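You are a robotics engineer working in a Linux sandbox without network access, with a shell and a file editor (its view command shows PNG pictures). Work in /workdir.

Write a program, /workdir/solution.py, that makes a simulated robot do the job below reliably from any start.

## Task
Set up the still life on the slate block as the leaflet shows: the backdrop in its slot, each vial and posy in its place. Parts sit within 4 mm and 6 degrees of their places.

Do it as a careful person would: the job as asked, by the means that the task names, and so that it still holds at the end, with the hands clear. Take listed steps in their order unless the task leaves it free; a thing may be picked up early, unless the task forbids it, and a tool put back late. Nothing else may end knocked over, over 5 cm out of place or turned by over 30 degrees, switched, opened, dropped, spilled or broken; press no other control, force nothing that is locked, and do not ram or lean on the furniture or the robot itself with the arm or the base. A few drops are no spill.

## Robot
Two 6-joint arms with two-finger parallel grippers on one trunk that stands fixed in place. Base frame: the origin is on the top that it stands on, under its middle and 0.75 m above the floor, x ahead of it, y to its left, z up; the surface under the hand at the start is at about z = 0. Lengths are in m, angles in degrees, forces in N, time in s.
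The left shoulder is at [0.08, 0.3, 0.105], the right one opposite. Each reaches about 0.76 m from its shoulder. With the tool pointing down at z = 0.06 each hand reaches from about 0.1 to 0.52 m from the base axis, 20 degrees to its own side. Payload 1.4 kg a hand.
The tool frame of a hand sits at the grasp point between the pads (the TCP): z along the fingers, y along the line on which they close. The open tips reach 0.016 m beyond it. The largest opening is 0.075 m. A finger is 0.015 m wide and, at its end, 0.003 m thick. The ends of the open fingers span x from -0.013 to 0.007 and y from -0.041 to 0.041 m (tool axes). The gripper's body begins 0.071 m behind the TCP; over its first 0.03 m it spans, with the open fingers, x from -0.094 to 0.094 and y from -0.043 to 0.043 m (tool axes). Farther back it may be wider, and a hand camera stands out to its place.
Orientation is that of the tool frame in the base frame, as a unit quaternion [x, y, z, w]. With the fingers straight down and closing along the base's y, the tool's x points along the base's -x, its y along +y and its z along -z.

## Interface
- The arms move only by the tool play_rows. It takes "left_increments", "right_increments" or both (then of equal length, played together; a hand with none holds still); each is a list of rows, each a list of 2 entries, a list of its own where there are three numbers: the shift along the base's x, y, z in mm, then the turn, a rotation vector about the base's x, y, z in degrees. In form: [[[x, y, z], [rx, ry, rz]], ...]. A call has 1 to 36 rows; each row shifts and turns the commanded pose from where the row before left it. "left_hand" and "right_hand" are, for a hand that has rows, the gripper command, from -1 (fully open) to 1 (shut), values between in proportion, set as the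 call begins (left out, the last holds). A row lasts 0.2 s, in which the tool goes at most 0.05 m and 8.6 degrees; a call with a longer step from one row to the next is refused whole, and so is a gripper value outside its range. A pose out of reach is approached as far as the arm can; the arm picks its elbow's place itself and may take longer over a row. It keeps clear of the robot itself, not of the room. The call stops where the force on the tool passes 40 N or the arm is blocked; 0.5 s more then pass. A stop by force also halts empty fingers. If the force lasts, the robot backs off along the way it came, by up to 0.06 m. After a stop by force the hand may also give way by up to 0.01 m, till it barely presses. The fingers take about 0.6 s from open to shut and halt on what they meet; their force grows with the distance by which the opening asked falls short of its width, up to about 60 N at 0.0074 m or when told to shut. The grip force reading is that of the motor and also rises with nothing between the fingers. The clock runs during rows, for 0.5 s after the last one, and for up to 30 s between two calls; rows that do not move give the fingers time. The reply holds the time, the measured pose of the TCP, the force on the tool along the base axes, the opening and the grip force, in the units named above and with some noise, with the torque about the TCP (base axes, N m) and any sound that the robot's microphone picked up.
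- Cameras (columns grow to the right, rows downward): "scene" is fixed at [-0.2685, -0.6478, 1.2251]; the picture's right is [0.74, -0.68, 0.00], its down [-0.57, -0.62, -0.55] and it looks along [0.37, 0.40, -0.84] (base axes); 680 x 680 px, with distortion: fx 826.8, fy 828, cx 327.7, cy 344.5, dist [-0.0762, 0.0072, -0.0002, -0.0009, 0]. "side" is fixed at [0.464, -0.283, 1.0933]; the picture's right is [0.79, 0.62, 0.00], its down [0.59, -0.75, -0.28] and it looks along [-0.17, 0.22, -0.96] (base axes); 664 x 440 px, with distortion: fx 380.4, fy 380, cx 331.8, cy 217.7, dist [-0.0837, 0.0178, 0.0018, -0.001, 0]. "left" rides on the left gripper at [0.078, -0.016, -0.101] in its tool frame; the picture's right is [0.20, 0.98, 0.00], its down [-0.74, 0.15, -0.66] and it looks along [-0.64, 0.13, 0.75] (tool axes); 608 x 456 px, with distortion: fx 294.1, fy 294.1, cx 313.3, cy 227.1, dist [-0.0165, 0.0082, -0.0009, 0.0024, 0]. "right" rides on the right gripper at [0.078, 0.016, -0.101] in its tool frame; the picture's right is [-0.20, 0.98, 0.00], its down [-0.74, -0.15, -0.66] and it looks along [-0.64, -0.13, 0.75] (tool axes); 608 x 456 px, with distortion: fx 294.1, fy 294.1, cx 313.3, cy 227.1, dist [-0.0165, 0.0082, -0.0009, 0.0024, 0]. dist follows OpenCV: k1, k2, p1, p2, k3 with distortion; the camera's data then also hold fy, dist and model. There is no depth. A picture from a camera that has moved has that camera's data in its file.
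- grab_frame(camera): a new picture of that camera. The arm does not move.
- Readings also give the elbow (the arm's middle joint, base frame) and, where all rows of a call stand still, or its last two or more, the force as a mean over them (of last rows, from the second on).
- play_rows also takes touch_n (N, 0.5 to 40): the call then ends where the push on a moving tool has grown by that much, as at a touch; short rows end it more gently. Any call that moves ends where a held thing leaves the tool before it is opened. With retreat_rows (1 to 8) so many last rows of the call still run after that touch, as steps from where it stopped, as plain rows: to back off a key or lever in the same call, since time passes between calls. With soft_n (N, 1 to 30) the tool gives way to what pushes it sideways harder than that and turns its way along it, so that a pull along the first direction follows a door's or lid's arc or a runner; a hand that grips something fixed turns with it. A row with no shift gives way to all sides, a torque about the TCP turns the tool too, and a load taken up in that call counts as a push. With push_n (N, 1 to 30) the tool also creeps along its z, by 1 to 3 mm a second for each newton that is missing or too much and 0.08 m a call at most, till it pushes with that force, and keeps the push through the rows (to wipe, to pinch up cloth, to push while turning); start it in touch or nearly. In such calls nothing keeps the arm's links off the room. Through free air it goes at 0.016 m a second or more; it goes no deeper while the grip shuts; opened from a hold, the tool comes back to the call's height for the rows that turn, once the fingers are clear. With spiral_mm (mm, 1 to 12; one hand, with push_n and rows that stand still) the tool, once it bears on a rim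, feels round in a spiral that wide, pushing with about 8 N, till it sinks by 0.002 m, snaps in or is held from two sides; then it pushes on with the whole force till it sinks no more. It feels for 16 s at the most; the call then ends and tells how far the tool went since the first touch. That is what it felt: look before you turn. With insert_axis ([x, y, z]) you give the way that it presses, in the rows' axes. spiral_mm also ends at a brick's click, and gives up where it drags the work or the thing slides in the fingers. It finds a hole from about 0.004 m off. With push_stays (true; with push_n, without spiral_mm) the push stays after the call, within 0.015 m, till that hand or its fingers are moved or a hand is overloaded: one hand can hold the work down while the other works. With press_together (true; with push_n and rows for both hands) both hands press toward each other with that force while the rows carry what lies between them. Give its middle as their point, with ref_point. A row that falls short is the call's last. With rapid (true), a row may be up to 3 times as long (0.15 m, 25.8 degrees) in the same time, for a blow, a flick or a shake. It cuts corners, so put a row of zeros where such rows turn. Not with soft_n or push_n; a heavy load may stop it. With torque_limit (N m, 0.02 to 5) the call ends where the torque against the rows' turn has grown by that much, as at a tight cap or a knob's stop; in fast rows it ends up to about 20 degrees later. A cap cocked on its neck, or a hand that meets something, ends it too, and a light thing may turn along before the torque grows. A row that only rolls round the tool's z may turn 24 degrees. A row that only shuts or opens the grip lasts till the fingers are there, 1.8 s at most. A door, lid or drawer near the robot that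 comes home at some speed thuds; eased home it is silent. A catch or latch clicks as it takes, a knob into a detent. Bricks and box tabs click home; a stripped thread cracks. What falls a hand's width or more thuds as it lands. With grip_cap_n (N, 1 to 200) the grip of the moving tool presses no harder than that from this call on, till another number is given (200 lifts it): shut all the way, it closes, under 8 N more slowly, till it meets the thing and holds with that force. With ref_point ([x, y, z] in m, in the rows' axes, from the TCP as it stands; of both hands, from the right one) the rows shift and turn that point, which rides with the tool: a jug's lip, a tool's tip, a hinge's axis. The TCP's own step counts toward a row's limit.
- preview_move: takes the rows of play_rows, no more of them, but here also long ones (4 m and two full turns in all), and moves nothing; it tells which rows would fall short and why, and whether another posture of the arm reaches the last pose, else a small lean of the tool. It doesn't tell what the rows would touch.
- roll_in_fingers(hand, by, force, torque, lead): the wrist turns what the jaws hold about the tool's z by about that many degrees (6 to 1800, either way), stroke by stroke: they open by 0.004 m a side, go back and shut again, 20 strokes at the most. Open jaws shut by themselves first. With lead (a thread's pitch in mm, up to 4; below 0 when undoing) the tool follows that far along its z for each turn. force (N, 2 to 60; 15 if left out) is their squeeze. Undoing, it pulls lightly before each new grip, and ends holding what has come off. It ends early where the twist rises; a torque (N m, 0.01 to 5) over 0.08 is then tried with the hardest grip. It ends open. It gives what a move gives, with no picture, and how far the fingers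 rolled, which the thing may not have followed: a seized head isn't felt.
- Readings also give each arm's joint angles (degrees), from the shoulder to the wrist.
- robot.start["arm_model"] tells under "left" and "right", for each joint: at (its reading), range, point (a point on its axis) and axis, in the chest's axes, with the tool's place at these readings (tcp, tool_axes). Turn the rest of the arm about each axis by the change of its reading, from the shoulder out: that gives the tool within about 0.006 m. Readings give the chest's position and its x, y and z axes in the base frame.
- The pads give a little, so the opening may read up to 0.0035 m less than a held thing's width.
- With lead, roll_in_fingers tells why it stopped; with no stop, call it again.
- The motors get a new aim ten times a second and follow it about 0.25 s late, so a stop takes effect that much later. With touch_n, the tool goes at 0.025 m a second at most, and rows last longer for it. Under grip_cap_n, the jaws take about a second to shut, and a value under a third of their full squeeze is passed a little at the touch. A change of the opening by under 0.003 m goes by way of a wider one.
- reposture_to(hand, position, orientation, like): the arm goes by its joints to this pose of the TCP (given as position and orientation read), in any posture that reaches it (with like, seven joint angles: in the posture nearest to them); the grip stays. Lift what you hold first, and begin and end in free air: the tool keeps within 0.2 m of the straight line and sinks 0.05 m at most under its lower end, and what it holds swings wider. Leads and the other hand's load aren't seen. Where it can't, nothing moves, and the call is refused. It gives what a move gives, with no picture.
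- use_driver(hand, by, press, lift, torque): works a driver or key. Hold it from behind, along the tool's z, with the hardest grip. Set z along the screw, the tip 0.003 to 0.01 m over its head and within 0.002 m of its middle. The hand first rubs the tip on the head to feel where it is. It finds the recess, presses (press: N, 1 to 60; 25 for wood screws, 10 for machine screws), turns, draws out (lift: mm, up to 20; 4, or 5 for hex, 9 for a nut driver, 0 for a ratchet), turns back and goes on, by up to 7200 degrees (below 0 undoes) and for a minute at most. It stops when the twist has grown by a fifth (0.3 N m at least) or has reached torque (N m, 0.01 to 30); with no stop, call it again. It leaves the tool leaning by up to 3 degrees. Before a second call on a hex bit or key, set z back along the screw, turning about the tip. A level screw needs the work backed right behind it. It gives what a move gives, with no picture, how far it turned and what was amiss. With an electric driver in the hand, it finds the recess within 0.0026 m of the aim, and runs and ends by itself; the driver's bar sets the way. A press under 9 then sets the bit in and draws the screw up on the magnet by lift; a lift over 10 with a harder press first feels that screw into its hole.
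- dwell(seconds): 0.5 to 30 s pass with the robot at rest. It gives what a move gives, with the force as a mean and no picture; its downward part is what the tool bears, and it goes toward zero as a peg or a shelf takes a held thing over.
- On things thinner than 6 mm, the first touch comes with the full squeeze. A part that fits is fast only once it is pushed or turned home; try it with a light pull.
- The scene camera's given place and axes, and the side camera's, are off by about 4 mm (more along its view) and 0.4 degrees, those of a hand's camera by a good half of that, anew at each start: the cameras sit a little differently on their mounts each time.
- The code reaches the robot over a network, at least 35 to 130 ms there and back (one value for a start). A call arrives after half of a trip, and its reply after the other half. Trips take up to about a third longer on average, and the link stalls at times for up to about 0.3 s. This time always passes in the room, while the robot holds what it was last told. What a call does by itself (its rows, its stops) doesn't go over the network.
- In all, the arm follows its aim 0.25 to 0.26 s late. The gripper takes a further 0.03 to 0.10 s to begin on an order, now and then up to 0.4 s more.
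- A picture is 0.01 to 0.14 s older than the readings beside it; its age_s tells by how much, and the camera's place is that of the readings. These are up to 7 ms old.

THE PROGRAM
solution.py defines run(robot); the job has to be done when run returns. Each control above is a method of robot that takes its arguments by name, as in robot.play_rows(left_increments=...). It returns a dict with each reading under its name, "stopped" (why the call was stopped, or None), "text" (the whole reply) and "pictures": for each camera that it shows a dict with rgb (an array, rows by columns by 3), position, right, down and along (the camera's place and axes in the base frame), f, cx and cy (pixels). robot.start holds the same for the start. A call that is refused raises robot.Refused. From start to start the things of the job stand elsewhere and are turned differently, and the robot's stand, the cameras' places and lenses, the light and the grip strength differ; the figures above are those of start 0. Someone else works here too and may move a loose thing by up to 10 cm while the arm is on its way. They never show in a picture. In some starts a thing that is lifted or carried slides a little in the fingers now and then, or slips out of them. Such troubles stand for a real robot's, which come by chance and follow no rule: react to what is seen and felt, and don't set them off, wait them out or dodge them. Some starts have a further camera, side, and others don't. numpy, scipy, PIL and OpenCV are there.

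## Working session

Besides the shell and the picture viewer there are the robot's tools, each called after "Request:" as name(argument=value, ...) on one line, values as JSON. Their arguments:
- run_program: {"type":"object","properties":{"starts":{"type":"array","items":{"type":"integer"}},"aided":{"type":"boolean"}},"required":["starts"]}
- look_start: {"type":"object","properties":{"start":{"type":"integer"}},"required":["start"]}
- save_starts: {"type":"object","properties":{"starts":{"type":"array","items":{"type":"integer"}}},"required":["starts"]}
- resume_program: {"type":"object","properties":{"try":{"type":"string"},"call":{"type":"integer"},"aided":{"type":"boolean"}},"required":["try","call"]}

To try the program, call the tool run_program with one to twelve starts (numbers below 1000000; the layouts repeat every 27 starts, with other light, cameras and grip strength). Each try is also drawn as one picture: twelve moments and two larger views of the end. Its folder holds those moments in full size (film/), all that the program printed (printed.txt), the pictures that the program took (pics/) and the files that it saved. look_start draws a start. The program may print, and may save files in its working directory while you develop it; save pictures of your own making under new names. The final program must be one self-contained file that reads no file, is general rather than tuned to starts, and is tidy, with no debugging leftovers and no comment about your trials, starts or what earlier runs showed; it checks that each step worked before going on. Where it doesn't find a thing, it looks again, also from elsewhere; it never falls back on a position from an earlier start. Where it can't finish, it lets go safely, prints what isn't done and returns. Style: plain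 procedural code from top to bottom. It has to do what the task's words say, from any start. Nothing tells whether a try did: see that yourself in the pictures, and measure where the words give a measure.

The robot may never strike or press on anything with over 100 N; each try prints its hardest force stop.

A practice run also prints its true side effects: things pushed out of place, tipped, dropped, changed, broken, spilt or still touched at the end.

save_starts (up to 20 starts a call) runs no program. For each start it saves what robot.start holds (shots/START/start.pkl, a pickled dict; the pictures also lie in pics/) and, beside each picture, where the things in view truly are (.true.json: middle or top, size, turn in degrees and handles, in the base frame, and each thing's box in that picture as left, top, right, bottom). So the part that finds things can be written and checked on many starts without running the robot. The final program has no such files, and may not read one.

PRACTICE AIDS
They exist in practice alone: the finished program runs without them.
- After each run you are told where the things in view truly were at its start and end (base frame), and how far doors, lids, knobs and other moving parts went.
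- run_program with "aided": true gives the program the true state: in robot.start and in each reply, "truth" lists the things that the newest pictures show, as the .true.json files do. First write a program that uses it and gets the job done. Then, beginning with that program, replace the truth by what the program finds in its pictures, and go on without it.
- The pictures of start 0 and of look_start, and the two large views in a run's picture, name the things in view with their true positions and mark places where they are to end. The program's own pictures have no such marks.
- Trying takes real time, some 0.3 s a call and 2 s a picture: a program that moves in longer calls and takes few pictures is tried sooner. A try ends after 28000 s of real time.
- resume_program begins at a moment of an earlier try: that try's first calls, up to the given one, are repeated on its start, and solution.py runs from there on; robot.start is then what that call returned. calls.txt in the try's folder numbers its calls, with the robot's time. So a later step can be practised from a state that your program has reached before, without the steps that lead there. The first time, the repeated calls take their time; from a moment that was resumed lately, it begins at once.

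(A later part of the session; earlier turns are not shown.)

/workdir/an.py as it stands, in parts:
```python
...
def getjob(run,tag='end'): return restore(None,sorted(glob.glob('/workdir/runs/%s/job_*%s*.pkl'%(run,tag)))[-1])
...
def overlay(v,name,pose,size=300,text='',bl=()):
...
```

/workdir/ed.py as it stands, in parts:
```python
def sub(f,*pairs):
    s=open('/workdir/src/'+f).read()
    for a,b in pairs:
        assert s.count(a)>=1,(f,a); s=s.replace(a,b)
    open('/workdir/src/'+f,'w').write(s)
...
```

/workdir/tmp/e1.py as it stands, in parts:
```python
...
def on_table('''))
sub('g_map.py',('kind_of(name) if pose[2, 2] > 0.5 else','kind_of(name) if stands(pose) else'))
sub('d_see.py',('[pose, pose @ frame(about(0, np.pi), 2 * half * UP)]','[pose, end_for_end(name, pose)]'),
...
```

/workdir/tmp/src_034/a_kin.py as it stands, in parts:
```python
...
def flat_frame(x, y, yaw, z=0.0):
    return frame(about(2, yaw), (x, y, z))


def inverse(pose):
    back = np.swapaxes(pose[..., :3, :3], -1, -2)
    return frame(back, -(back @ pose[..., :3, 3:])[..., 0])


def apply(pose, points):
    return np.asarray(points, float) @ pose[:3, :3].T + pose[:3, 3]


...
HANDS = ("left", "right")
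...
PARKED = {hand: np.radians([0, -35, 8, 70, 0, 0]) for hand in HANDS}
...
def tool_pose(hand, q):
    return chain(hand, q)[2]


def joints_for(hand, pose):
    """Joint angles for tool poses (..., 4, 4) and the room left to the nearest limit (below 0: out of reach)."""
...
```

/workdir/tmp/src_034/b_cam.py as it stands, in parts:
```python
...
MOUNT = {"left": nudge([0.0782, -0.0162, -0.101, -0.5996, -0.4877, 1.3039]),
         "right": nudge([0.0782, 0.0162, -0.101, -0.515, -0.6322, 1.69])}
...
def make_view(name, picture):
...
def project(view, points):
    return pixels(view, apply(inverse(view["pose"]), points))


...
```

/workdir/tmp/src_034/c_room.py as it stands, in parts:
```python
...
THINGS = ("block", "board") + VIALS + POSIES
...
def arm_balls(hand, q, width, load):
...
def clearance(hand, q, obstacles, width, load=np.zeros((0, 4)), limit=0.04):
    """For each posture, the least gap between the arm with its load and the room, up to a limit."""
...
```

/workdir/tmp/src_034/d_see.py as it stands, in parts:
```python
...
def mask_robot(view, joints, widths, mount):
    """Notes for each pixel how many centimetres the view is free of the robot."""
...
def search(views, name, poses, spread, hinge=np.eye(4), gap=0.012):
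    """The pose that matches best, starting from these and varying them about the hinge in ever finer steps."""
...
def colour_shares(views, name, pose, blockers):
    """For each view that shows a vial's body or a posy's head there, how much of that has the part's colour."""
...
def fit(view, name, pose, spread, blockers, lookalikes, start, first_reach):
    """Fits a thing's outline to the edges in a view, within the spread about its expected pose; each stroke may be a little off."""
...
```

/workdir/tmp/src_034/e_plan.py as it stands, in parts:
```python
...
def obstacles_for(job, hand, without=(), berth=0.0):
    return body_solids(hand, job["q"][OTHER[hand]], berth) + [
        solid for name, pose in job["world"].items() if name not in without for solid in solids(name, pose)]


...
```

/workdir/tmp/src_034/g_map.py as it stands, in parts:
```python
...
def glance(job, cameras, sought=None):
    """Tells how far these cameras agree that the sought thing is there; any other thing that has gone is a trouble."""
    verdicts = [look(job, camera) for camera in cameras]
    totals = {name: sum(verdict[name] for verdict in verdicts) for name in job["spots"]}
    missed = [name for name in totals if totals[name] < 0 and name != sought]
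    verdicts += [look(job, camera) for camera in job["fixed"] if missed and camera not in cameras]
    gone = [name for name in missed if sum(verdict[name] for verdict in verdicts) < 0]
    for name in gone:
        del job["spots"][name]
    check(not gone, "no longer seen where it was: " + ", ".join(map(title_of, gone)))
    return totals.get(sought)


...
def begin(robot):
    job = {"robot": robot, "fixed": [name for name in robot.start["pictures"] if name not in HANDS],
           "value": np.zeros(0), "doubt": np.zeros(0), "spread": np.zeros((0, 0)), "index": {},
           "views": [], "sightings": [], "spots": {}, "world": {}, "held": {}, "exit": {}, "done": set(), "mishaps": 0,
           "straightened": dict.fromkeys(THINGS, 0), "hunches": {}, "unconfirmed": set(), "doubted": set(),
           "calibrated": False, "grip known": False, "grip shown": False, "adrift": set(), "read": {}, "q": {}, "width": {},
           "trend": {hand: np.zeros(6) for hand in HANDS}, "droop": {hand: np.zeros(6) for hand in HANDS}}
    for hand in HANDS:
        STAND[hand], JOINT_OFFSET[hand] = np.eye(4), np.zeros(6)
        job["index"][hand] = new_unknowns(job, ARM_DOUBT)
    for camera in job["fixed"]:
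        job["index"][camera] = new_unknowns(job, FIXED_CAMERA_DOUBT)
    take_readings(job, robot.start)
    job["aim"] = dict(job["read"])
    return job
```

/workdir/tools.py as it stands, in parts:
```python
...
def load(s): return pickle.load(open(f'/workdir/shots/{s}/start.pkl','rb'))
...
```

View /workdir/tmp/m.png

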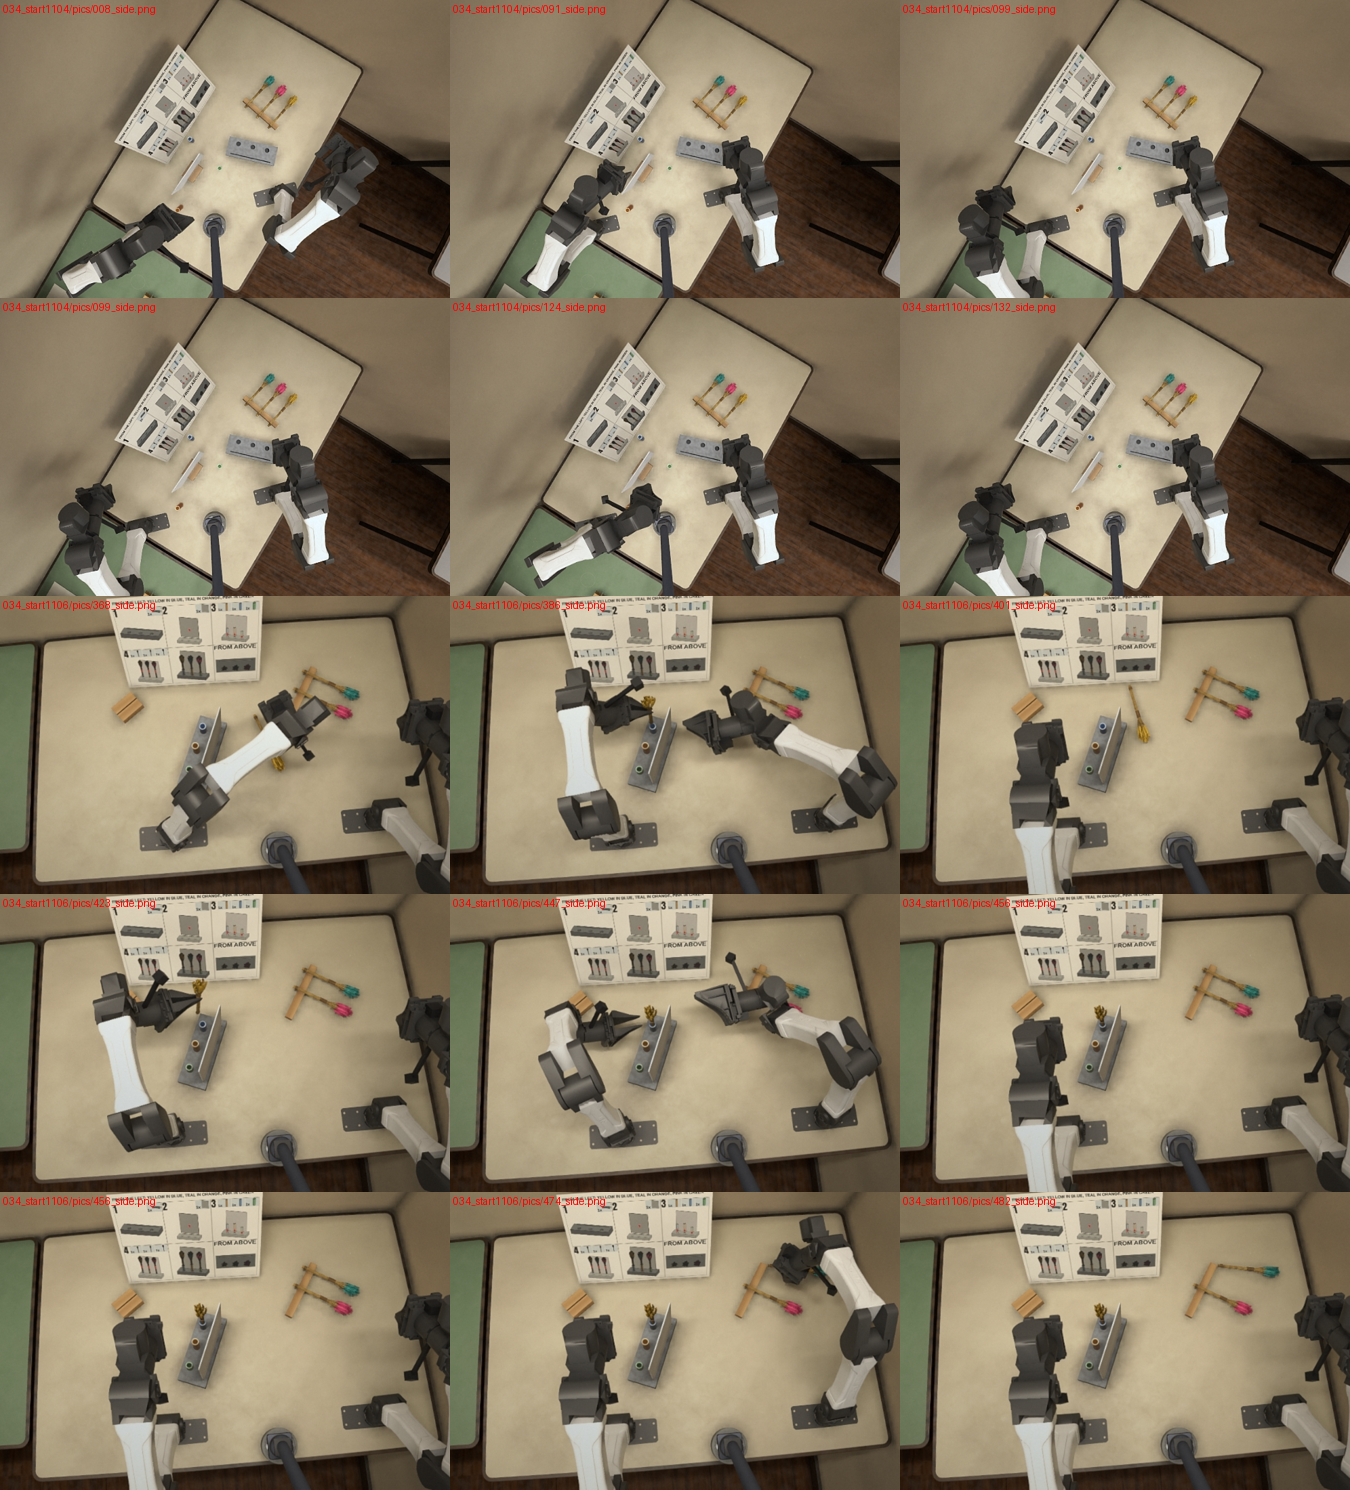

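View /workdir/runs/034_start1106/film.png

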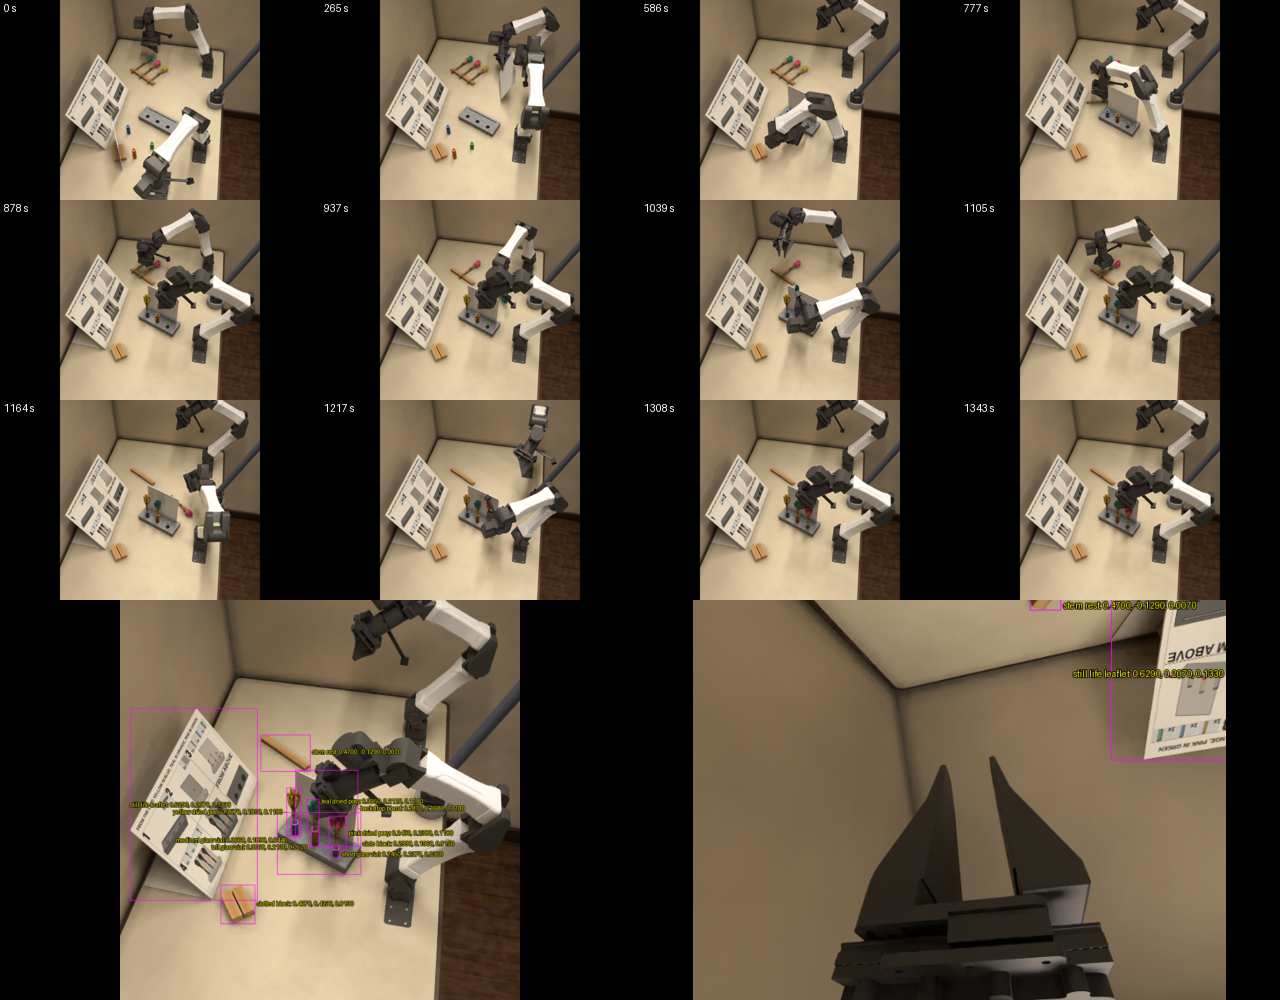

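```bash
cd /workdir && cat an.py && sed -n '/^def mask_robot/,/^def match/p' src/d_see.py | head -60; sed -n '/^def fit/,$p' src/d_see.py; grep -n "^def " src/d_see.py
```

```text
import sys,os,glob; sys.path[:0]=['/workdir']
from tools import load,true_world,perr,mont,read_joints,NAMES
import re as _re
for _f in sorted(glob.glob('/workdir/src/[a-z]_*.py')): exec(compile(_re.sub(r'^from [a-z]_\w+ import \*','',open(_f).read(),flags=_re.M),_f,'exec'))
exec(open('/workdir/dev.py').read())
os.makedirs('/workdir/tmp/dry',exist_ok=True); os.chdir('/workdir/tmp/dry')
def calls(run):
    out=[]
    with open('/workdir/runs/%s/calls.pkl'%run,'rb') as f:
        while True:
            try: out.append(pickle.load(f))
            except EOFError: return out
def getjob(run,tag='end'): return restore(None,sorted(glob.glob('/workdir/runs/%s/job_*%s*.pkl'%(run,tag)))[-1])
def img(v): return np.ascontiguousarray(cv2.imread(v['dir']+'/'+v['file'])[...,::-1])
def overlay(v,name,pose,size=300,text='',bl=()):
    S=fine_outline(name,pose,v); P=np.vstack([s[0] for s in S]); uv=project(v,apply(pose,P)); im=img(v)
    ok=(uv>0).all(1)&(uv<im.shape[1::-1]).all(1)
    if not ok.any(): return np.zeros((size,size,3),np.uint8)
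    c=(uv[ok].min(0)+uv[ok].max(0))/2; r=max((uv[ok].max(0)-uv[ok].min(0)).max()*.6,15); k=size/2/r
    A=np.array([[k,0,size/2-k*c[0]],[0,k,size/2-k*c[1]]]); out=cv2.warpAffine(im,A,(size,size),flags=cv2.INTER_CUBIC)
    if 'rgb' not in v: revive(v)
    _,e,_,seen,found=trace(v,inverse(v['pose'])@pose,S,2)
    seen&=in_sight(v['pose'][:3,3],apply(pose,P),bl,(P[:,2]>.031)&(name=='block'))
    for p,q,s,f in zip(uv[ok],e[ok],seen[ok],found[ok]):
        col=(0,0,255) if not s else (0,255,0) if f and np.linalg.norm(p-q)<.9 else (255,0,0)
        cv2.circle(out,tuple(np.round((A@np.r_[p,1])*8).astype(int).tolist()),8,col,-1,cv2.LINE_AA,3)
    cv2.putText(out,text,(2,12),0,.42,(255,255,0),1); return out
def mask_robot(view, joints, widths, mount):
    """Notes for each pixel how many centimetres the view is free of the robot."""
    free = np.full(view["rgb"].shape[:2], 255, np.uint8)
    balls = [np.c_[np.linspace(a, b, count), np.full(count, radius)] for a, b, radius, count in (
        ((0, 0, 0.02), (0, 0, 0.06), 0.05, 2), ((-0.01, 0, 0.11), (-0.161, 0, 0.544), 0.018, 30),
        ((-0.161, 0, 0.544), (-0.161, 0, 0.7), 0.02, 8), ((-0.113, -0.025, 0.669), (-0.113, 0.025, 0.669), 0.05, 2))]
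    for hand in HANDS:
        if hand == view["name"]:
            half = widths[hand] / 2
            finger = FINGER_HULL + [0, half, 0]
            for hull in (finger, finger * [1, -1, 1], corners((-0.09, 0.004), (-0.043, 0.043), (-0.1, -0.066)),
                         corners((-0.02, 0.004), (-half, 0.04 - half), (-0.07, -0.058))):
                outline = pixels(view, apply(inverse(mount), hull)).astype(np.int32)
                cv2.fillConvexPoly(free, cv2.convexHull(outline), 0)
        else:
            centres, radii, _, points = arm_balls(hand, joints[hand][None], widths[hand], np.zeros((0, 4)))
            balls += [np.c_[centres[0], radii], np.c_[np.linspace(points[1][0], points[2][0], 9), np.full(9, 0.042)],
                      [np.r_[FOOT[hand] + [0, 0, 0.05], 0.05]]]
    balls = np.vstack(balls)
    balls = balls[np.argsort(-np.linalg.norm(balls[:, :3] - view["pose"][:3, 3], axis=1))]
    local, beyond = apply(inverse(view["pose"]), balls[:, :3]), free.copy()
    for uv, point, radius in zip(pixels(view, local), local, balls[:, 3]):
        if point[2] > 0.5 * np.linalg.norm(point):
            size = view["f"][0] * (radius + 0.006) * np.linalg.norm(point) / point[2] ** 2
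            cv2.circle(beyond, (int(uv[0]), int(uv[1])), int(size), max(100 * (np.linalg.norm(point) - radius) - 4, 0), -1)
    free[[0, -1]], free[:, [0, -1]] = 0, 0
    view["free"] = cv2.erode(np.minimum(free, beyond), np.ones((5, 5), np.uint8))


def uncovered(view, uv, distance=2.54):
    return sample(view["free"], uv) > 100 * distance


# An outline is a list of strokes: points, outward normals, tangents, how deep the inside is, and its feature.

def stroke(a, b, normal, count, key, depth=1.0):
    share = (np.arange(count)[:, None] + 0.5) / count
    return (np.array(a) * (1 - share) + np.array(b) * share, np.tile(np.array(normal, float), (count, 1)),
            np.tile(unit(np.subtract(b, a)), (count, 1)), depth, key)


def ring(centre, radius, count, key):
    angle = np.arange(count) * 2 * np.pi / count
    normal = np.c_[np.cos(angle), np.sin(angle), 0 * angle]
    return centre + radius * normal, normal, np.cross(UP, normal), radius, key


def rectangle(centre, u, v, counts, key):
    centre, u, v = np.array(centre), np.array(u), np.array(v)
    return [stroke(centre + s * b - a, centre + s * b + a, s * unit(b), count, key, np.linalg.norm(b))
            for a, b, count in ((u, v, counts[0]), (v, u, counts[1])) for s in (-1, 1)]


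def flanks(radius, low, high, count, key):
    """Both sides of a round thing that is seen from along -y."""
    return [stroke((s * radius, 0, low), (s * radius, 0, high), (s, 0, 0), count, key, radius) for s in (-1, 1)]


def cap(z, way, key, half=0.003, count=1, y=0.0):
    return stroke((-half, y, z), (half, y, z), (0, 0, way), count, key)
def fit(view, name, pose, spread, blockers, lookalikes, start, first_reach):
    """Fits a thing's outline to the edges in a view, within the spread about its expected pose; each stroke may be a little off."""
    x, prior = six_of(inverse(pose) @ start), np.linalg.inv(spread)
    to_camera, doubt = inverse(view["pose"]) @ pose, EDGE_DOUBT[kind_of(name)]
    swell_doubt = 1e-6 + 0.0005 * (name in POSIES) * view["f"][0] / np.linalg.norm(apply(to_camera, 0.08 * UP))
    eye, swell = view["pose"][:3, 3], 0.0
    for reach in (first_reach, first_reach / 2, 2, 2):
        now = pose @ nudge(x)
        strokes = fine_outline(name, now, view)
        points, uv, across, seen, found = trace(view, to_camera @ nudge(x), strokes, reach + round(abs(swell)))
        if name in VIALS and name == view["in hand"]:  # its rim stands out in front of the fingers
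            seen |= points[:, 2] > VIAL_HEIGHT[name] - 0.001
        head = [grown(solids(name, now)[1], -0.008)] if name in POSIES else []
        on_vial = (points[:, 2] > BLOCK_TOP + 0.001) & (name == "block")
        seen &= in_sight(eye, apply(now, points), blockers + head, on_vial) & stands_out(eye, apply(now, points), lookalikes)
        member = np.repeat(np.eye(len(strokes)), [len(s[0]) for s in strokes], 0)
        member = np.c_[member * np.where(on_vial, 0.45, doubt)[:, None], np.full(len(points), swell_doubt)]
        points, uv, across, member = (values[found & seen] for values in (points, uv, across, member))
        varied = to_camera @ nudge(x + 1e-6 * np.eye(7, 6))
        misses = ((pixels(view, points @ np.swapaxes(varied[:, :3, :3], 1, 2) + varied[:, None, :3, 3]) - uv) * across).sum(-1)
        miss, slopes = misses[6], (misses[:6] - misses[6]).T / 1e-6
        for softness in (0.6, 0.4, 0.3, 0.25, 0.25):
            trust = 6 / (1 + ((miss - swell) / (softness * reach)) ** 2)
            shared = member * trust[:, None]
            offsets = np.linalg.solve(member.T @ shared + np.eye(len(member.T)), shared.T)
            weight = np.diag(trust) - shared @ offsets
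            information = slopes.T @ weight @ slopes
            step = np.linalg.solve(information + prior, slopes.T @ weight @ miss + prior @ x)
            x, miss = x - step, miss - slopes @ step
            swell = swell_doubt * offsets[-1] @ miss
    hits, own = int((abs(miss - swell) < 0.7 + member[:, :-1].sum(1)).sum()), block_diag(turn(x[3:]), turn(x[3:] / 2))
    return {"pose": pose @ nudge(x), "hits": hits, "visible": int(seen.sum()), "share": hits / max(seen.sum(), 1),
            "information": own.T @ information @ own,
            "rest": own.T @ np.linalg.solve(information + 0.1 * prior, slopes.T @ weight @ miss)}
18:def feature(rgb, key):
28:def smoothed(view):
32:def feature_map(view, key):
40:def corners(x, y, z):
44:def mask_robot(view, joints, widths, mount):
73:def uncovered(view, uv, distance=2.54):
79:def stroke(a, b, normal, count, key, depth=1.0):
85:def ring(centre, radius, count, key):
91:def rectangle(centre, u, v, counts, key):
97:def flanks(radius, low, high, count, key):
102:def cap(z, way, key, half=0.003, count=1, y=0.0):
106:def hole_rings(count, filled=()):
111:def rough_outline(name):
133:def facing(poses, eye):
139:def fine_outline(name, pose, view):
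155:def block_outline(eye, pixel, seated):
176:def board_outline(eye, pixel, up):
188:def vial_outline(name, eye, pixel, sunk=0.0):
205:def round_outline(eye, strokes, key, sections):
216:def match(views, name, poses, gap):
239:def search(views, name, poses, spread, hinge=np.eye(4), gap=0.012):
253:def level_poses(places, yaws, z=0.0):
258:def grid(x, y, step):
262:def coloured_places(views, key, table, z, count):
274:def slate_places(views):
288:def find_table(views):
295:def likely_poses(views, name, table):
312:def find_anywhere(views, name, table):
321:def find_near(views, name, old):
327:def find_rest(views, posies):
333:def find_fallen(views, name, table):
345:def in_sight(eye, points, blockers, inside=False):
356:def stands_out(eye, points, lookalikes):
361:def colour_shares(views, name, pose, blockers):
375:def mouth_vote(view, name, pose, blockers):
391:def trace(view, to_camera, strokes, reach):
414:def fit(view, name, pose, spread, blockers, lookalikes, start, first_reach):
```

```bash
cd /workdir && sed -n '/^def vial_outline/,/^def match/p;/^def colour_shares/,/^def mouth_vote/p;/^def trace/,/^def fit/p' src/d_see.py; ls runs/034_start1104/pics | grep png | sed -n '20,75p' | tr '\n' ' '; cat runs/034_start1104/pics/091_side.json; grep -n dwell runs/034_start1104/calls.txt; sed -n '/^def load/,/^def /p' tools.py
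```

```text
def vial_outline(name, eye, pixel, sunk=0.0):
    top, strokes = VIAL_HEIGHT[name] * UP, []
    steep = unit(eye - top)[2]
    points, normal, tangent, depth, _ = ring(top, RIM_RADIUS, 24, "")
    half_rim = np.maximum(1.1 * pixel * np.hypot(normal[:, 1] / max(steep, 0.01), normal[:, 0]), RIM_HALF)
    sharp = half_rim < (0.0024 if sunk else 0.0014)
    for way, key in ((-1, "dark"), (1, "light")):
        strokes.append(((points + way * half_rim[:, None] * normal)[sharp], normal[sharp], tangent[sharp], depth, key))
    if sunk and steep > 0.93:
        return round_outline(eye, strokes, "", [])
    if not sunk and (eye[2] < 0 or top[2] * np.hypot(*unit(eye)[:2]) > 0.004 + 3 * pixel):
        points, normal, tangent, depth, key = ring(np.zeros(3), VIAL_RADIUS, 24, GLASS[name])
        front = normal[:, 1] * np.sign(eye[2]) < -0.45
        strokes.append((points[front], normal[front] - UP, tangent[front], depth, key))
    return round_outline(eye, strokes, GLASS[name], [(VIAL_RADIUS, sunk + 0.004, top[2] - 0.004, 10 if sunk else 16)])


def round_outline(eye, strokes, key, sections):
    """These strokes and the flanks of round sections, turned to face the eye."""
    away = np.hypot(eye[0], eye[1])
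    for radius, low, high, count in sections:
        if away > 3 * radius:
            strokes += [(points * [np.sqrt(1 - (radius / away) ** 2), 1, 1] - [0, radius ** 2 / away, 0], *rest)
                        for points, *rest in flanks(radius, low, high, count, key)]
    spin = facing(np.eye(4), eye).T
    return [(points @ spin, normal @ spin, tangent @ spin, *rest) for points, normal, tangent, *rest in strokes]


def match(views, name, poses, gap):
def colour_shares(views, name, pose, blockers):
    """For each view that shows a vial's body or a posy's head there, how much of that has the part's colour."""
    width, heights = (0.008, (0.16, 0.175, 0.19)) if name in POSIES else (0.005, VIAL_HEIGHT[name] * np.array([0.5, 0.65, 0.8]))
    shares = []
    for view in views:
        eye = view["pose"][:3, 3]
        points = apply(pose, corners((-width, 0, width), (0,), heights) @ facing(pose, eye).T)
        uv = project(view, points)
        seen = uncovered(view, uv, np.linalg.norm(points - eye, axis=1)) & in_sight(eye, points, blockers)
        if seen.sum() > 5:
            shares.append(sample(feature_map(view, name), uv[seen]).mean())
    return np.array(shares)


def mouth_vote(view, name, pose, blockers):
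def trace(view, to_camera, strokes, reach):
    """For each point of an outline, the nearest fitting edge in the picture: its pixel, its normal, seen, found."""
    points, normal, tangent = (np.vstack([s[k] for s in strokes]) for k in range(3))
    weights = np.vstack([np.tile(CONTRASTS[s[4]], (len(s[0]), 1)) for s in strokes])
    uv = pixels(view, apply(to_camera, points))
    along = unit(pixels(view, apply(to_camera, points + 1e-4 * tangent)) - uv)
    across = np.c_[-along[:, 1], along[:, 0]]
    across *= np.where(((pixels(view, apply(to_camera, points + 1e-4 * normal)) - uv) * across).sum(1) < 0, -1, 1)[:, None]
    steps = np.arange(-reach - 1.5, reach + 1.6, 0.5)
    line = uv[:, None] + across[:, None] * steps[:, None]
    rgb = sample(smoothed(view), [line + k * along[:, None] for k in (-1, 0, 1)]).mean(0)
    slope = np.linalg.norm(rgb[:, 2:] - rgb[:, :-2], axis=2)
    before, here, after = slope[:, 1:-3], slope[:, 2:-2], slope[:, 3:-1]
    tone = np.einsum("nsc,nc->ns", np.log(rgb + 12), weights)
    contrast = np.clip(tone[:, :-6] - tone[:, 6:], 0.4 * np.concatenate([[s[4] == "any"] * len(s[0]) for s in strokes])[:, None], 1)
    merit = ((here >= before) & (here > after) & (here > 5) & (contrast > 0.15)) * contrast * np.minimum(here / 14, 1)
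    merit = merit * np.exp(-(steps[3:-3] / reach) ** 2)
    pick = (np.arange(len(uv)), merit.argmax(1))
    offset = steps[3:-3][pick[1]] + 0.25 * (before - after)[pick] / np.minimum((before - 2 * here + after)[pick], -1e-6)
    seen = uncovered(view, line, np.linalg.norm(apply(to_camera, points), axis=1)[:, None]).all(1)
    return points, uv + across * offset[:, None], across, seen, merit[pick] > 0


def fit(view, name, pose, spread, blockers, lookalikes, start, first_reach):
044_left.png 048_left.png 051_left.png 053_left.png 059_right.png 060_scene.png 061_side.png 062_right.png 065_right.png 067_right.png 070_right.png 072_right.png 075_right.png 077_right.png 080_right.png 084_right.png 089_left.png 090_scene.png 091_side.png 093_scene.png 094_side.png 095_left.png 096_right.png 098_scene.png 099_side.png 100_left.png 101_right.png 103_left.png 105_right.png 109_left.png 111_right.png 112_scene.png 113_side.png 114_left.png 115_right.png 116_scene.png 117_side.png 122_left.png 123_scene.png 124_side.png 126_scene.png 127_side.png 128_left.png 129_right.png 131_scene.png 132_side.png 133_left.png 134_right.png 136_left.png 138_right.png 142_left.png 144_right.png 145_scene.png 146_side.png 147_left.png 148_right.png {"position": [0.2482, -0.1106, 1.1102], "right": [-0.2417, -0.9704, 0.0], "down": [-0.968, 0.2411, -0.0702], "along": [0.0681, -0.017, -0.9975], "f": 359.5, "cx": 331.8, "cy": 217.7, "fy": 359.1, "dist": [-0.0837, 0.0178, 0.0018, -0.001, 0], "model": "radial", "age_s": 0.084}71:71 224.4 s dwell
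102:102 276.0 s dwell
def load(s): return pickle.load(open(f'/workdir/shots/{s}/start.pkl','rb'))
def truth(s):
```

```bash
cd /workdir && cat > tmp/t97.py <<'E'
exec(open('/workdir/an.py').read())
import json
d='/workdir/runs/034_start1104/pics'
pose=flat_frame(.239,-.083,0); tiles=[]
for f in sorted(glob.glob(d+'/*.png')):
    n=int(f.split('/')[-1][:3])
    if not (59<n<62 or 88<n<97 or 121<n<130): continue
    p=json.load(open(f[:-3]+'json')); p['rgb']=cv2.imread(f)[...,::-1]; name=f.split('_')[-1][:-4]
    v=make_view(name,p); v['free']=np.full(p['rgb'].shape[:2],255,np.uint8); v['dir']=d; v['file']=f.split('/')[-1]; v['gripped']={}; v['in hand']=None; v['seated']=set()
    if apply(inverse(v['pose']),pose[:3,3])[2]<0: continue
    sp=np.diag([.008,.008,.0005,.003,.003,.003])**2
    st=search([v],'green',pose[None],2*np.linalg.cholesky(sp),gap=.008)[0]
    r=fit(v,'green',pose,4*sp,[],[],st,6)
    print(v['file'],r['hits'],r['visible'],((r['pose']-pose)[:3,3]*1000).round(1),colour_shares([v],'green',r['pose'],[]))
    if r['visible']: tiles.append(overlay(v,'green',r['pose'],260,v['file']))
while len(tiles)%5: tiles.append(tiles[0]*0)
cv2.imwrite('/workdir/tmp/m.png',np.vstack([np.hstack(tiles[k:k+5]) for k in range(0,len(tiles),5)])[...,::-1])
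E
OMP_NUM_THREADS=1 python tmp/t97.py
```

```text
060_scene.png 34 41 [ 5.9 -5.  -0. ] [0.86]
061_side.png 0 0 [0. 0. 0.] [0.28]
089_left.png 0 0 [0. 0. 0.] []
090_scene.png 21 41 [  6.8 -12.2  -0.1] [0.]
091_side.png 0 0 [0. 0. 0.] [0.27]
093_scene.png 21 41 [  6.8 -12.1  -0.1] [0.]
094_side.png 0 0 [0. 0. 0.] [0.29]
095_left.png 0 0 [0. 0. 0.] []
096_right.png 0 0 [0. 0. 0.] []
122_left.png 12 12 [ 7.7 -3.3 -0. ] [0.98]
123_scene.png 21 41 [  6.9 -12.   -0.1] [0.]
124_side.png 0 0 [0. 0. 0.] [0.26]
126_scene.png 21 41 [  6.9 -12.1  -0.1] [0.]
127_side.png 0 0 [0. 0. 0.] [0.26]
128_left.png 14 27 [ 11.1 -19.4  -0. ] [0.92]
129_right.png 0 0 [0. 0. 0.] []
```

View /workdir/tmp/m.png

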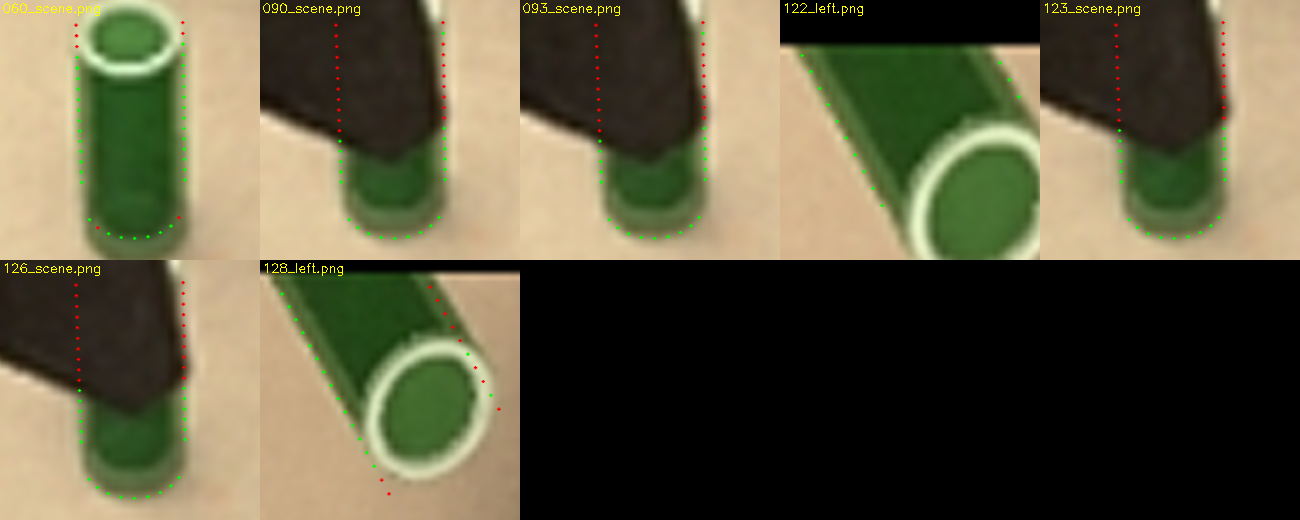

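```bash
cd /workdir && sed -n '/^def arm_balls/,/^def clearance/p' src/c_room.py | head -50; grep -n -A12 "^HAND_BALLS\|^GRIPPER\|_BALLS =" src/c_room.py | head -40; cat > tmp/t98.py <<'E'
exec(open('/workdir/an.py').read())
import json
d='/workdir/runs/034_start1104/pics/'
def V(f):
    p=json.load(open(d+f+'.json')); p['rgb']=cv2.imread(d+f+'.png')[...,::-1]; return make_view(f.split('_')[1],p)
v=V('090_scene'); q={h:joints_for(h,V(f)['read']@inverse(MOUNT[h]))[0] for h,f in(('left','089_left'),('right','096_right'))}
print({h:np.degrees(x).round(1) for h,x in q.items()})
q['right']=PARKED['right']
mask_robot(v,q,{'left':.03,'right':.03},None)
im=np.ascontiguousarray(v['rgb']); k=2; im=cv2.resize(im,None,fx=k,fy=k,interpolation=cv2.INTER_CUBIC)
m=cv2.resize((v['free']<250).astype(np.uint8),None,fx=k,fy=k,interpolation=cv2.INTER_NEAREST)
cv2.drawContours(im,cv2.findContours(m,cv2.RETR_LIST,cv2.CHAIN_APPROX_NONE)[0],-1,(255,0,0),1)
c=(project(v,[[.239,-.083,.03]])[0]*k).astype(int); print(c)
cv2.imwrite('/workdir/tmp/m.png',im[max(c[1]-450,0):c[1]+350,max(c[0]-450,0):c[0]+450,::-1])
E
OMP_NUM_THREADS=1 python tmp/t98.py
```

```text
def arm_balls(hand, q, width, load):
    rotations, points, tool = chain(hand, q)
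    finger = FINGER_BALLS + [0, width / 2, 0, 0]
    camera = np.r_[apply(MOUNT[hand], (0, 0, -0.007)), 0.02]
    balls = np.vstack([finger, finger * [1, -1, 1, 1], PALM_BALLS, camera, load])
    centres = [balls[:, :3] @ np.swapaxes(tool[:, :3, :3], 1, 2) + tool[:, None, :3, 3]]
    radii = [balls[:, 3]]
    for k, link in ARM_BALLS:
        link = np.array(link)
        centres.append(link[:, :3] @ np.swapaxes(rotations[k], 1, 2) + points[k][:, None])
        radii.append(link[:, 3])
    return np.concatenate(centres, 1), np.concatenate(radii), len(balls), points


def gap_to_rod(centres, a, b):
    along, offset = (b - a)[:, None], centres - a[:, None]
    share = np.clip((offset * along).sum(-1) / (along * along).sum(-1), 0, 1)
    return np.linalg.norm(offset - share[..., None] * along, axis=-1)


def clearance(hand, q, obstacles, width, load=np.zeros((0, 4)), limit=0.04):
64:FINGER_BALLS = 0.001 * np.array([(x, y, z, r) for z, y, r, row in (
65-    (13, 1.5, 3.5, (0,)), (6, 2, 3.5, (1, -5)), (-2, 2.5, 4, (1, -5, -11)), (-11, 3.5, 5, (0, -10, -20)),
66-    (-21, 6.5, 7.5, (-2, -15, -28)), (-34, 10, 10.5, (-5, -22, -40)), (-50, 12, 13, (-7, -30, -55)),
67-    (-61, 12, 13, (-60, -81)), (-72, 11, 13, (-8, -44, -80))) for x in row])
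68:PALM_BALLS = 0.001 * np.array(
69-    [(x, y, -78, 13) for x in (-8, -26, -44, -62, -80) for y in (-31, 31)]
70-    + [(x, y, -78, 13) for x in (-8, -80) for y in (-10, 10)]
71-    + [(-76, y, -100, 17) for y in (-9, 9)] + [(-12, y, -92, 12) for y in (-26, 0, 26)]
72-    + [(-44, 0, z, 31) for z in (-100, -122, -144, -166)]
73-    + [(x, 0, -118, 14) for x in (0, 20, 40, 60)])
74:ARM_BALLS = ((1, [(0, 0, 0.16, 0.04), (0, 0, 0.21, 0.04)]),
75-             (2, [(0, 0, 0, 0.055)] + [(x, 0, 0.06, 0.036) for x in (0.04, 0.08, 0.12, 0.16, 0.2)]),
76-             (3, [(0, 0, 0, 0.044), (0.03, 0, 0.01, 0.036), (0.072, 0, 0.055, 0.035), (0.072, 0, 0.08, 0.036)]))
77-
78-
79-def slab(pose, centre, half, rounding=0.0):
80-    """An obstacle: a box grown by a radius."""
81-    pose = pose @ frame(position=centre)
82-    span = np.abs(pose[:3, :3]) @ half + rounding
83-    return pose[:3, :3], pose[:3, 3], np.asarray(half, float), rounding, span
84-
85-
86-def rod(a, b, radius):
{'left': array([-43.1, -16.4,  -2.5,  56.5, -10.7,  -5.9]), 'right': array([ -0. , -35.6,   7.3,  71.7,   0.6,  -0. ])}
[623 641]
```

View /workdir/tmp/m.png

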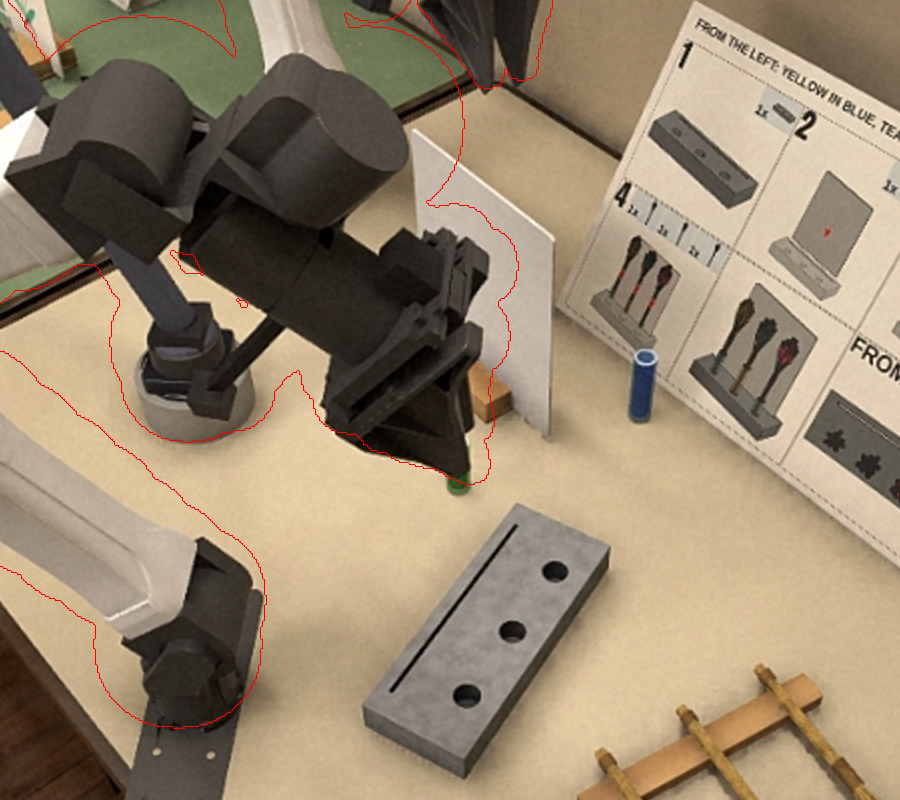

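```bash
cd /workdir && python - <<'E'
from ed import *
sub('g_map.py',('''    gone = [name for name in missed if sum(verdict[name] for verdict in verdicts) < 0]
    for name in gone:
''','''    # A thing that is missed again and again may only be half hidden, so ever more cameras have to agree.
    gone = [name for name in missed if sum(verdict[name] for verdict in verdicts) < -(job["alarms"][name] // 2)]
    for name in gone:
        job["alarms"][name] += 1
'''),
('''           "straightened": dict.fromkeys(THINGS, 0), "hunches": {}, "unconfirmed": set(), "doubted": set(),
''','''           "straightened": dict.fromkeys(THINGS, 0), "alarms": dict.fromkeys(THINGS, 0),
           "hunches": {}, "unconfirmed": set(), "doubted": set(),
'''))
E
cat > tmp/t99.py <<'E'
exec(open('/workdir/an.py').read())
for h in HANDS:
    c,r,n,_=arm_balls(h,PARKED[h][None],.03,np.zeros((0,4)))
    print(h,tool_pose(h,PARKED[h])[:3,3].round(3),'lowest',(c[0,:n,2]-r[:n]).min().round(3))
E
python tmp/t99.py; sed -n '/^def begin/,$p' src/g_map.py; grep -n "PARKED" src/*.py | cut -c1-170
```

```text
left [0.27 0.3  0.29] lowest 0.278
right [ 0.27 -0.3   0.29] lowest 0.278
def begin(robot):
    job = {"robot": robot, "fixed": [name for name in robot.start["pictures"] if name not in HANDS],
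           "value": np.zeros(0), "doubt": np.zeros(0), "spread": np.zeros((0, 0)), "index": {},
           "views": [], "sightings": [], "spots": {}, "world": {}, "held": {}, "exit": {}, "done": set(), "mishaps": 0,
           "straightened": dict.fromkeys(THINGS, 0), "alarms": dict.fromkeys(THINGS, 0),
           "hunches": {}, "unconfirmed": set(), "doubted": set(),
           "calibrated": False, "grip known": False, "grip shown": False, "adrift": set(), "read": {}, "q": {}, "width": {},
           "trend": {hand: np.zeros(6) for hand in HANDS}, "droop": {hand: np.zeros(6) for hand in HANDS}}
    for hand in HANDS:
        STAND[hand], JOINT_OFFSET[hand] = np.eye(4), np.zeros(6)
        job["index"][hand] = new_unknowns(job, ARM_DOUBT)
    for camera in job["fixed"]:
        job["index"][camera] = new_unknowns(job, FIXED_CAMERA_DOUBT)
    take_readings(job, robot.start)
    job["aim"] = dict(job["read"])
    return job
src/a_kin.py:98:PARKED = {hand: np.radians([0, -35, 8, 70, 0, 0]) for hand in HANDS}
src/e_plan.py:13:    return dict(job, q=PARKED)
src/f_move.py:223:    if abs(job["q"][hand] - PARKED[hand]).max() > 0.1:
src/f_move.py:224:        travel(job, hand, PARKED[hand])
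```

```bash
cd /workdir && cat > tmp/t99.py <<'E'
exec(open('/workdir/an.py').read())
for q in ([0,-35,8,70,0,0],[0,-25,-5,80,0,0],[0,-35,-5,65,0,0],[0,-35,-10,70,0,0]):
    q=np.radians(q); h='left'
    c,r,n,_=arm_balls(h,q[None],.03,np.zeros((0,4)))
    print(np.degrees(q),tool_pose(h,q)[:3,3].round(3),'lowest',(c[0,:n,2]-r[:n]).min().round(3))
    w=[]
    for run in sorted(glob.glob('/workdir/runs/03[02]_*'))+sorted(glob.glob('/workdir/runs/025_*')):
        try: job=getjob(run.split('/')[-1])
        except Exception as e: continue
        w.append(min(clearance(h,q,obstacles_for(job,h,berth=0),.03,limit=.2)[0] for h in HANDS))
    print((np.array(w)*1000).round())
E
OMP_NUM_THREADS=1 python tmp/t99.py; sed -n '/^def find_way/,$p' src/e_plan.py; grep -n -A3 "^WORKSPACE" src/*.py
```

```text
[  0. -35.   8.  70.   0.   0.] [0.27 0.3  0.29] lowest 0.278
[26. 22. 44. 51. 49. 50. 53. 50. 51. 51. 46. 30. 25. 44. 52. 23. 53. 52. 49. 29. 25. 52. 51. 51. 51. 23. 49.]
[  0. -25.  -5.  80.   0.   0.] [0.27 0.3  0.31] lowest 0.295
[57. 55. 48. 55. 52. 55. 56. 54. 56. 55. 52. 47. 42. 40. 56. 54. 56. 55. 53. 43. 53. 56. 55. 54. 55. 56. 53.]
[  0. -35.  -5.  65.   0.   0.] [0.28 0.3  0.39] lowest 0.332
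[26. 22. 26. 26. 25. 25. 24. 23. 25. 26. 24. 25. 25. 27. 23. 23. 26. 27. 27. 27. 25. 23. 28. 24. 24. 22. 24.]
[  0. -35. -10.  70.   0.   0.] [0.26 0.3  0.4 ] lowest 0.344
[12.  4.  7.  7.  7.  7.  6.  4.  6.  8.  5.  6.  6.  8.  5.  8.  7.  9.  9.  8.  8.  5.  9.  5.  6.  4.  5.]
def find_way(hand, start, goal, obstacles, width, load, margin):
    """Postures between which the arm moves clear of everything: two random trees, then short cuts."""
    ends = np.array([start, goal])
    at_ends = clearance(hand, ends, obstacles, width, load)
    low, high = JOINT_LOW + 0.06, JOINT_HIGH - 0.06
    low[2] = np.clip(ends[:, 2].min() - 0.1, low[2], -0.7)  # a stretched elbow magnifies friction in the force reading

    def reached(a, b):
        line = between(a, b, 0.008)
        needed = (at_ends - 0.002 + 0.12 * np.linalg.norm((line[:, None] - ends) * JOINT_LEVER, axis=2)).min(1)
        bad = np.flatnonzero(clearance(hand, line, obstacles, width, load) < np.minimum(needed, margin))
        return (b, True) if not len(bad) else (line[max(bad[0] - 2, 0)], False)

    trees = [[[start]], [[goal]]]
    for round_ in range(900):
        growing, other = trees[round_ % 2], trees[1 - round_ % 2]
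        aim = growing[RANDOM.integers(len(growing))][-1] + RANDOM.normal(size=6) * RANDOM.choice((0.1, 0.3, 0.8)) * (round_ > 0)
        aim = np.clip(aim, low, high) if round_ else start
        for tree in (growing, other):
            nearest = tree[np.linalg.norm((np.array([way[-1] for way in tree]) - aim) * JOINT_LEVER, axis=1).argmin()]
            aim, met = reached(nearest[-1], aim)
            tree.append(nearest + [aim])
        if met:
            break
    else:
        return None
    way = trees[0][-1] + trees[1][-1][-2::-1]
    for _ in range(2):
        points = [start] + [q for a, b in zip(way, way[1:]) for q in between(a, b, 0.1)[1:]]
        way, k = [start], 0
        while k < len(points) - 1:
            k = next((j for j in range(len(points) - 1, k + 1, -1) if reached(points[k], points[j])[1]), k + 1)
            way.append(points[k])
    return way
src/d_see.py:14:WORKSPACE = (-0.05, 0.9), (-0.9, 0.9)
src/d_see.py-15-RECENT_MAPS = {}
src/d_see.py-16-
src/d_see.py-17-
```

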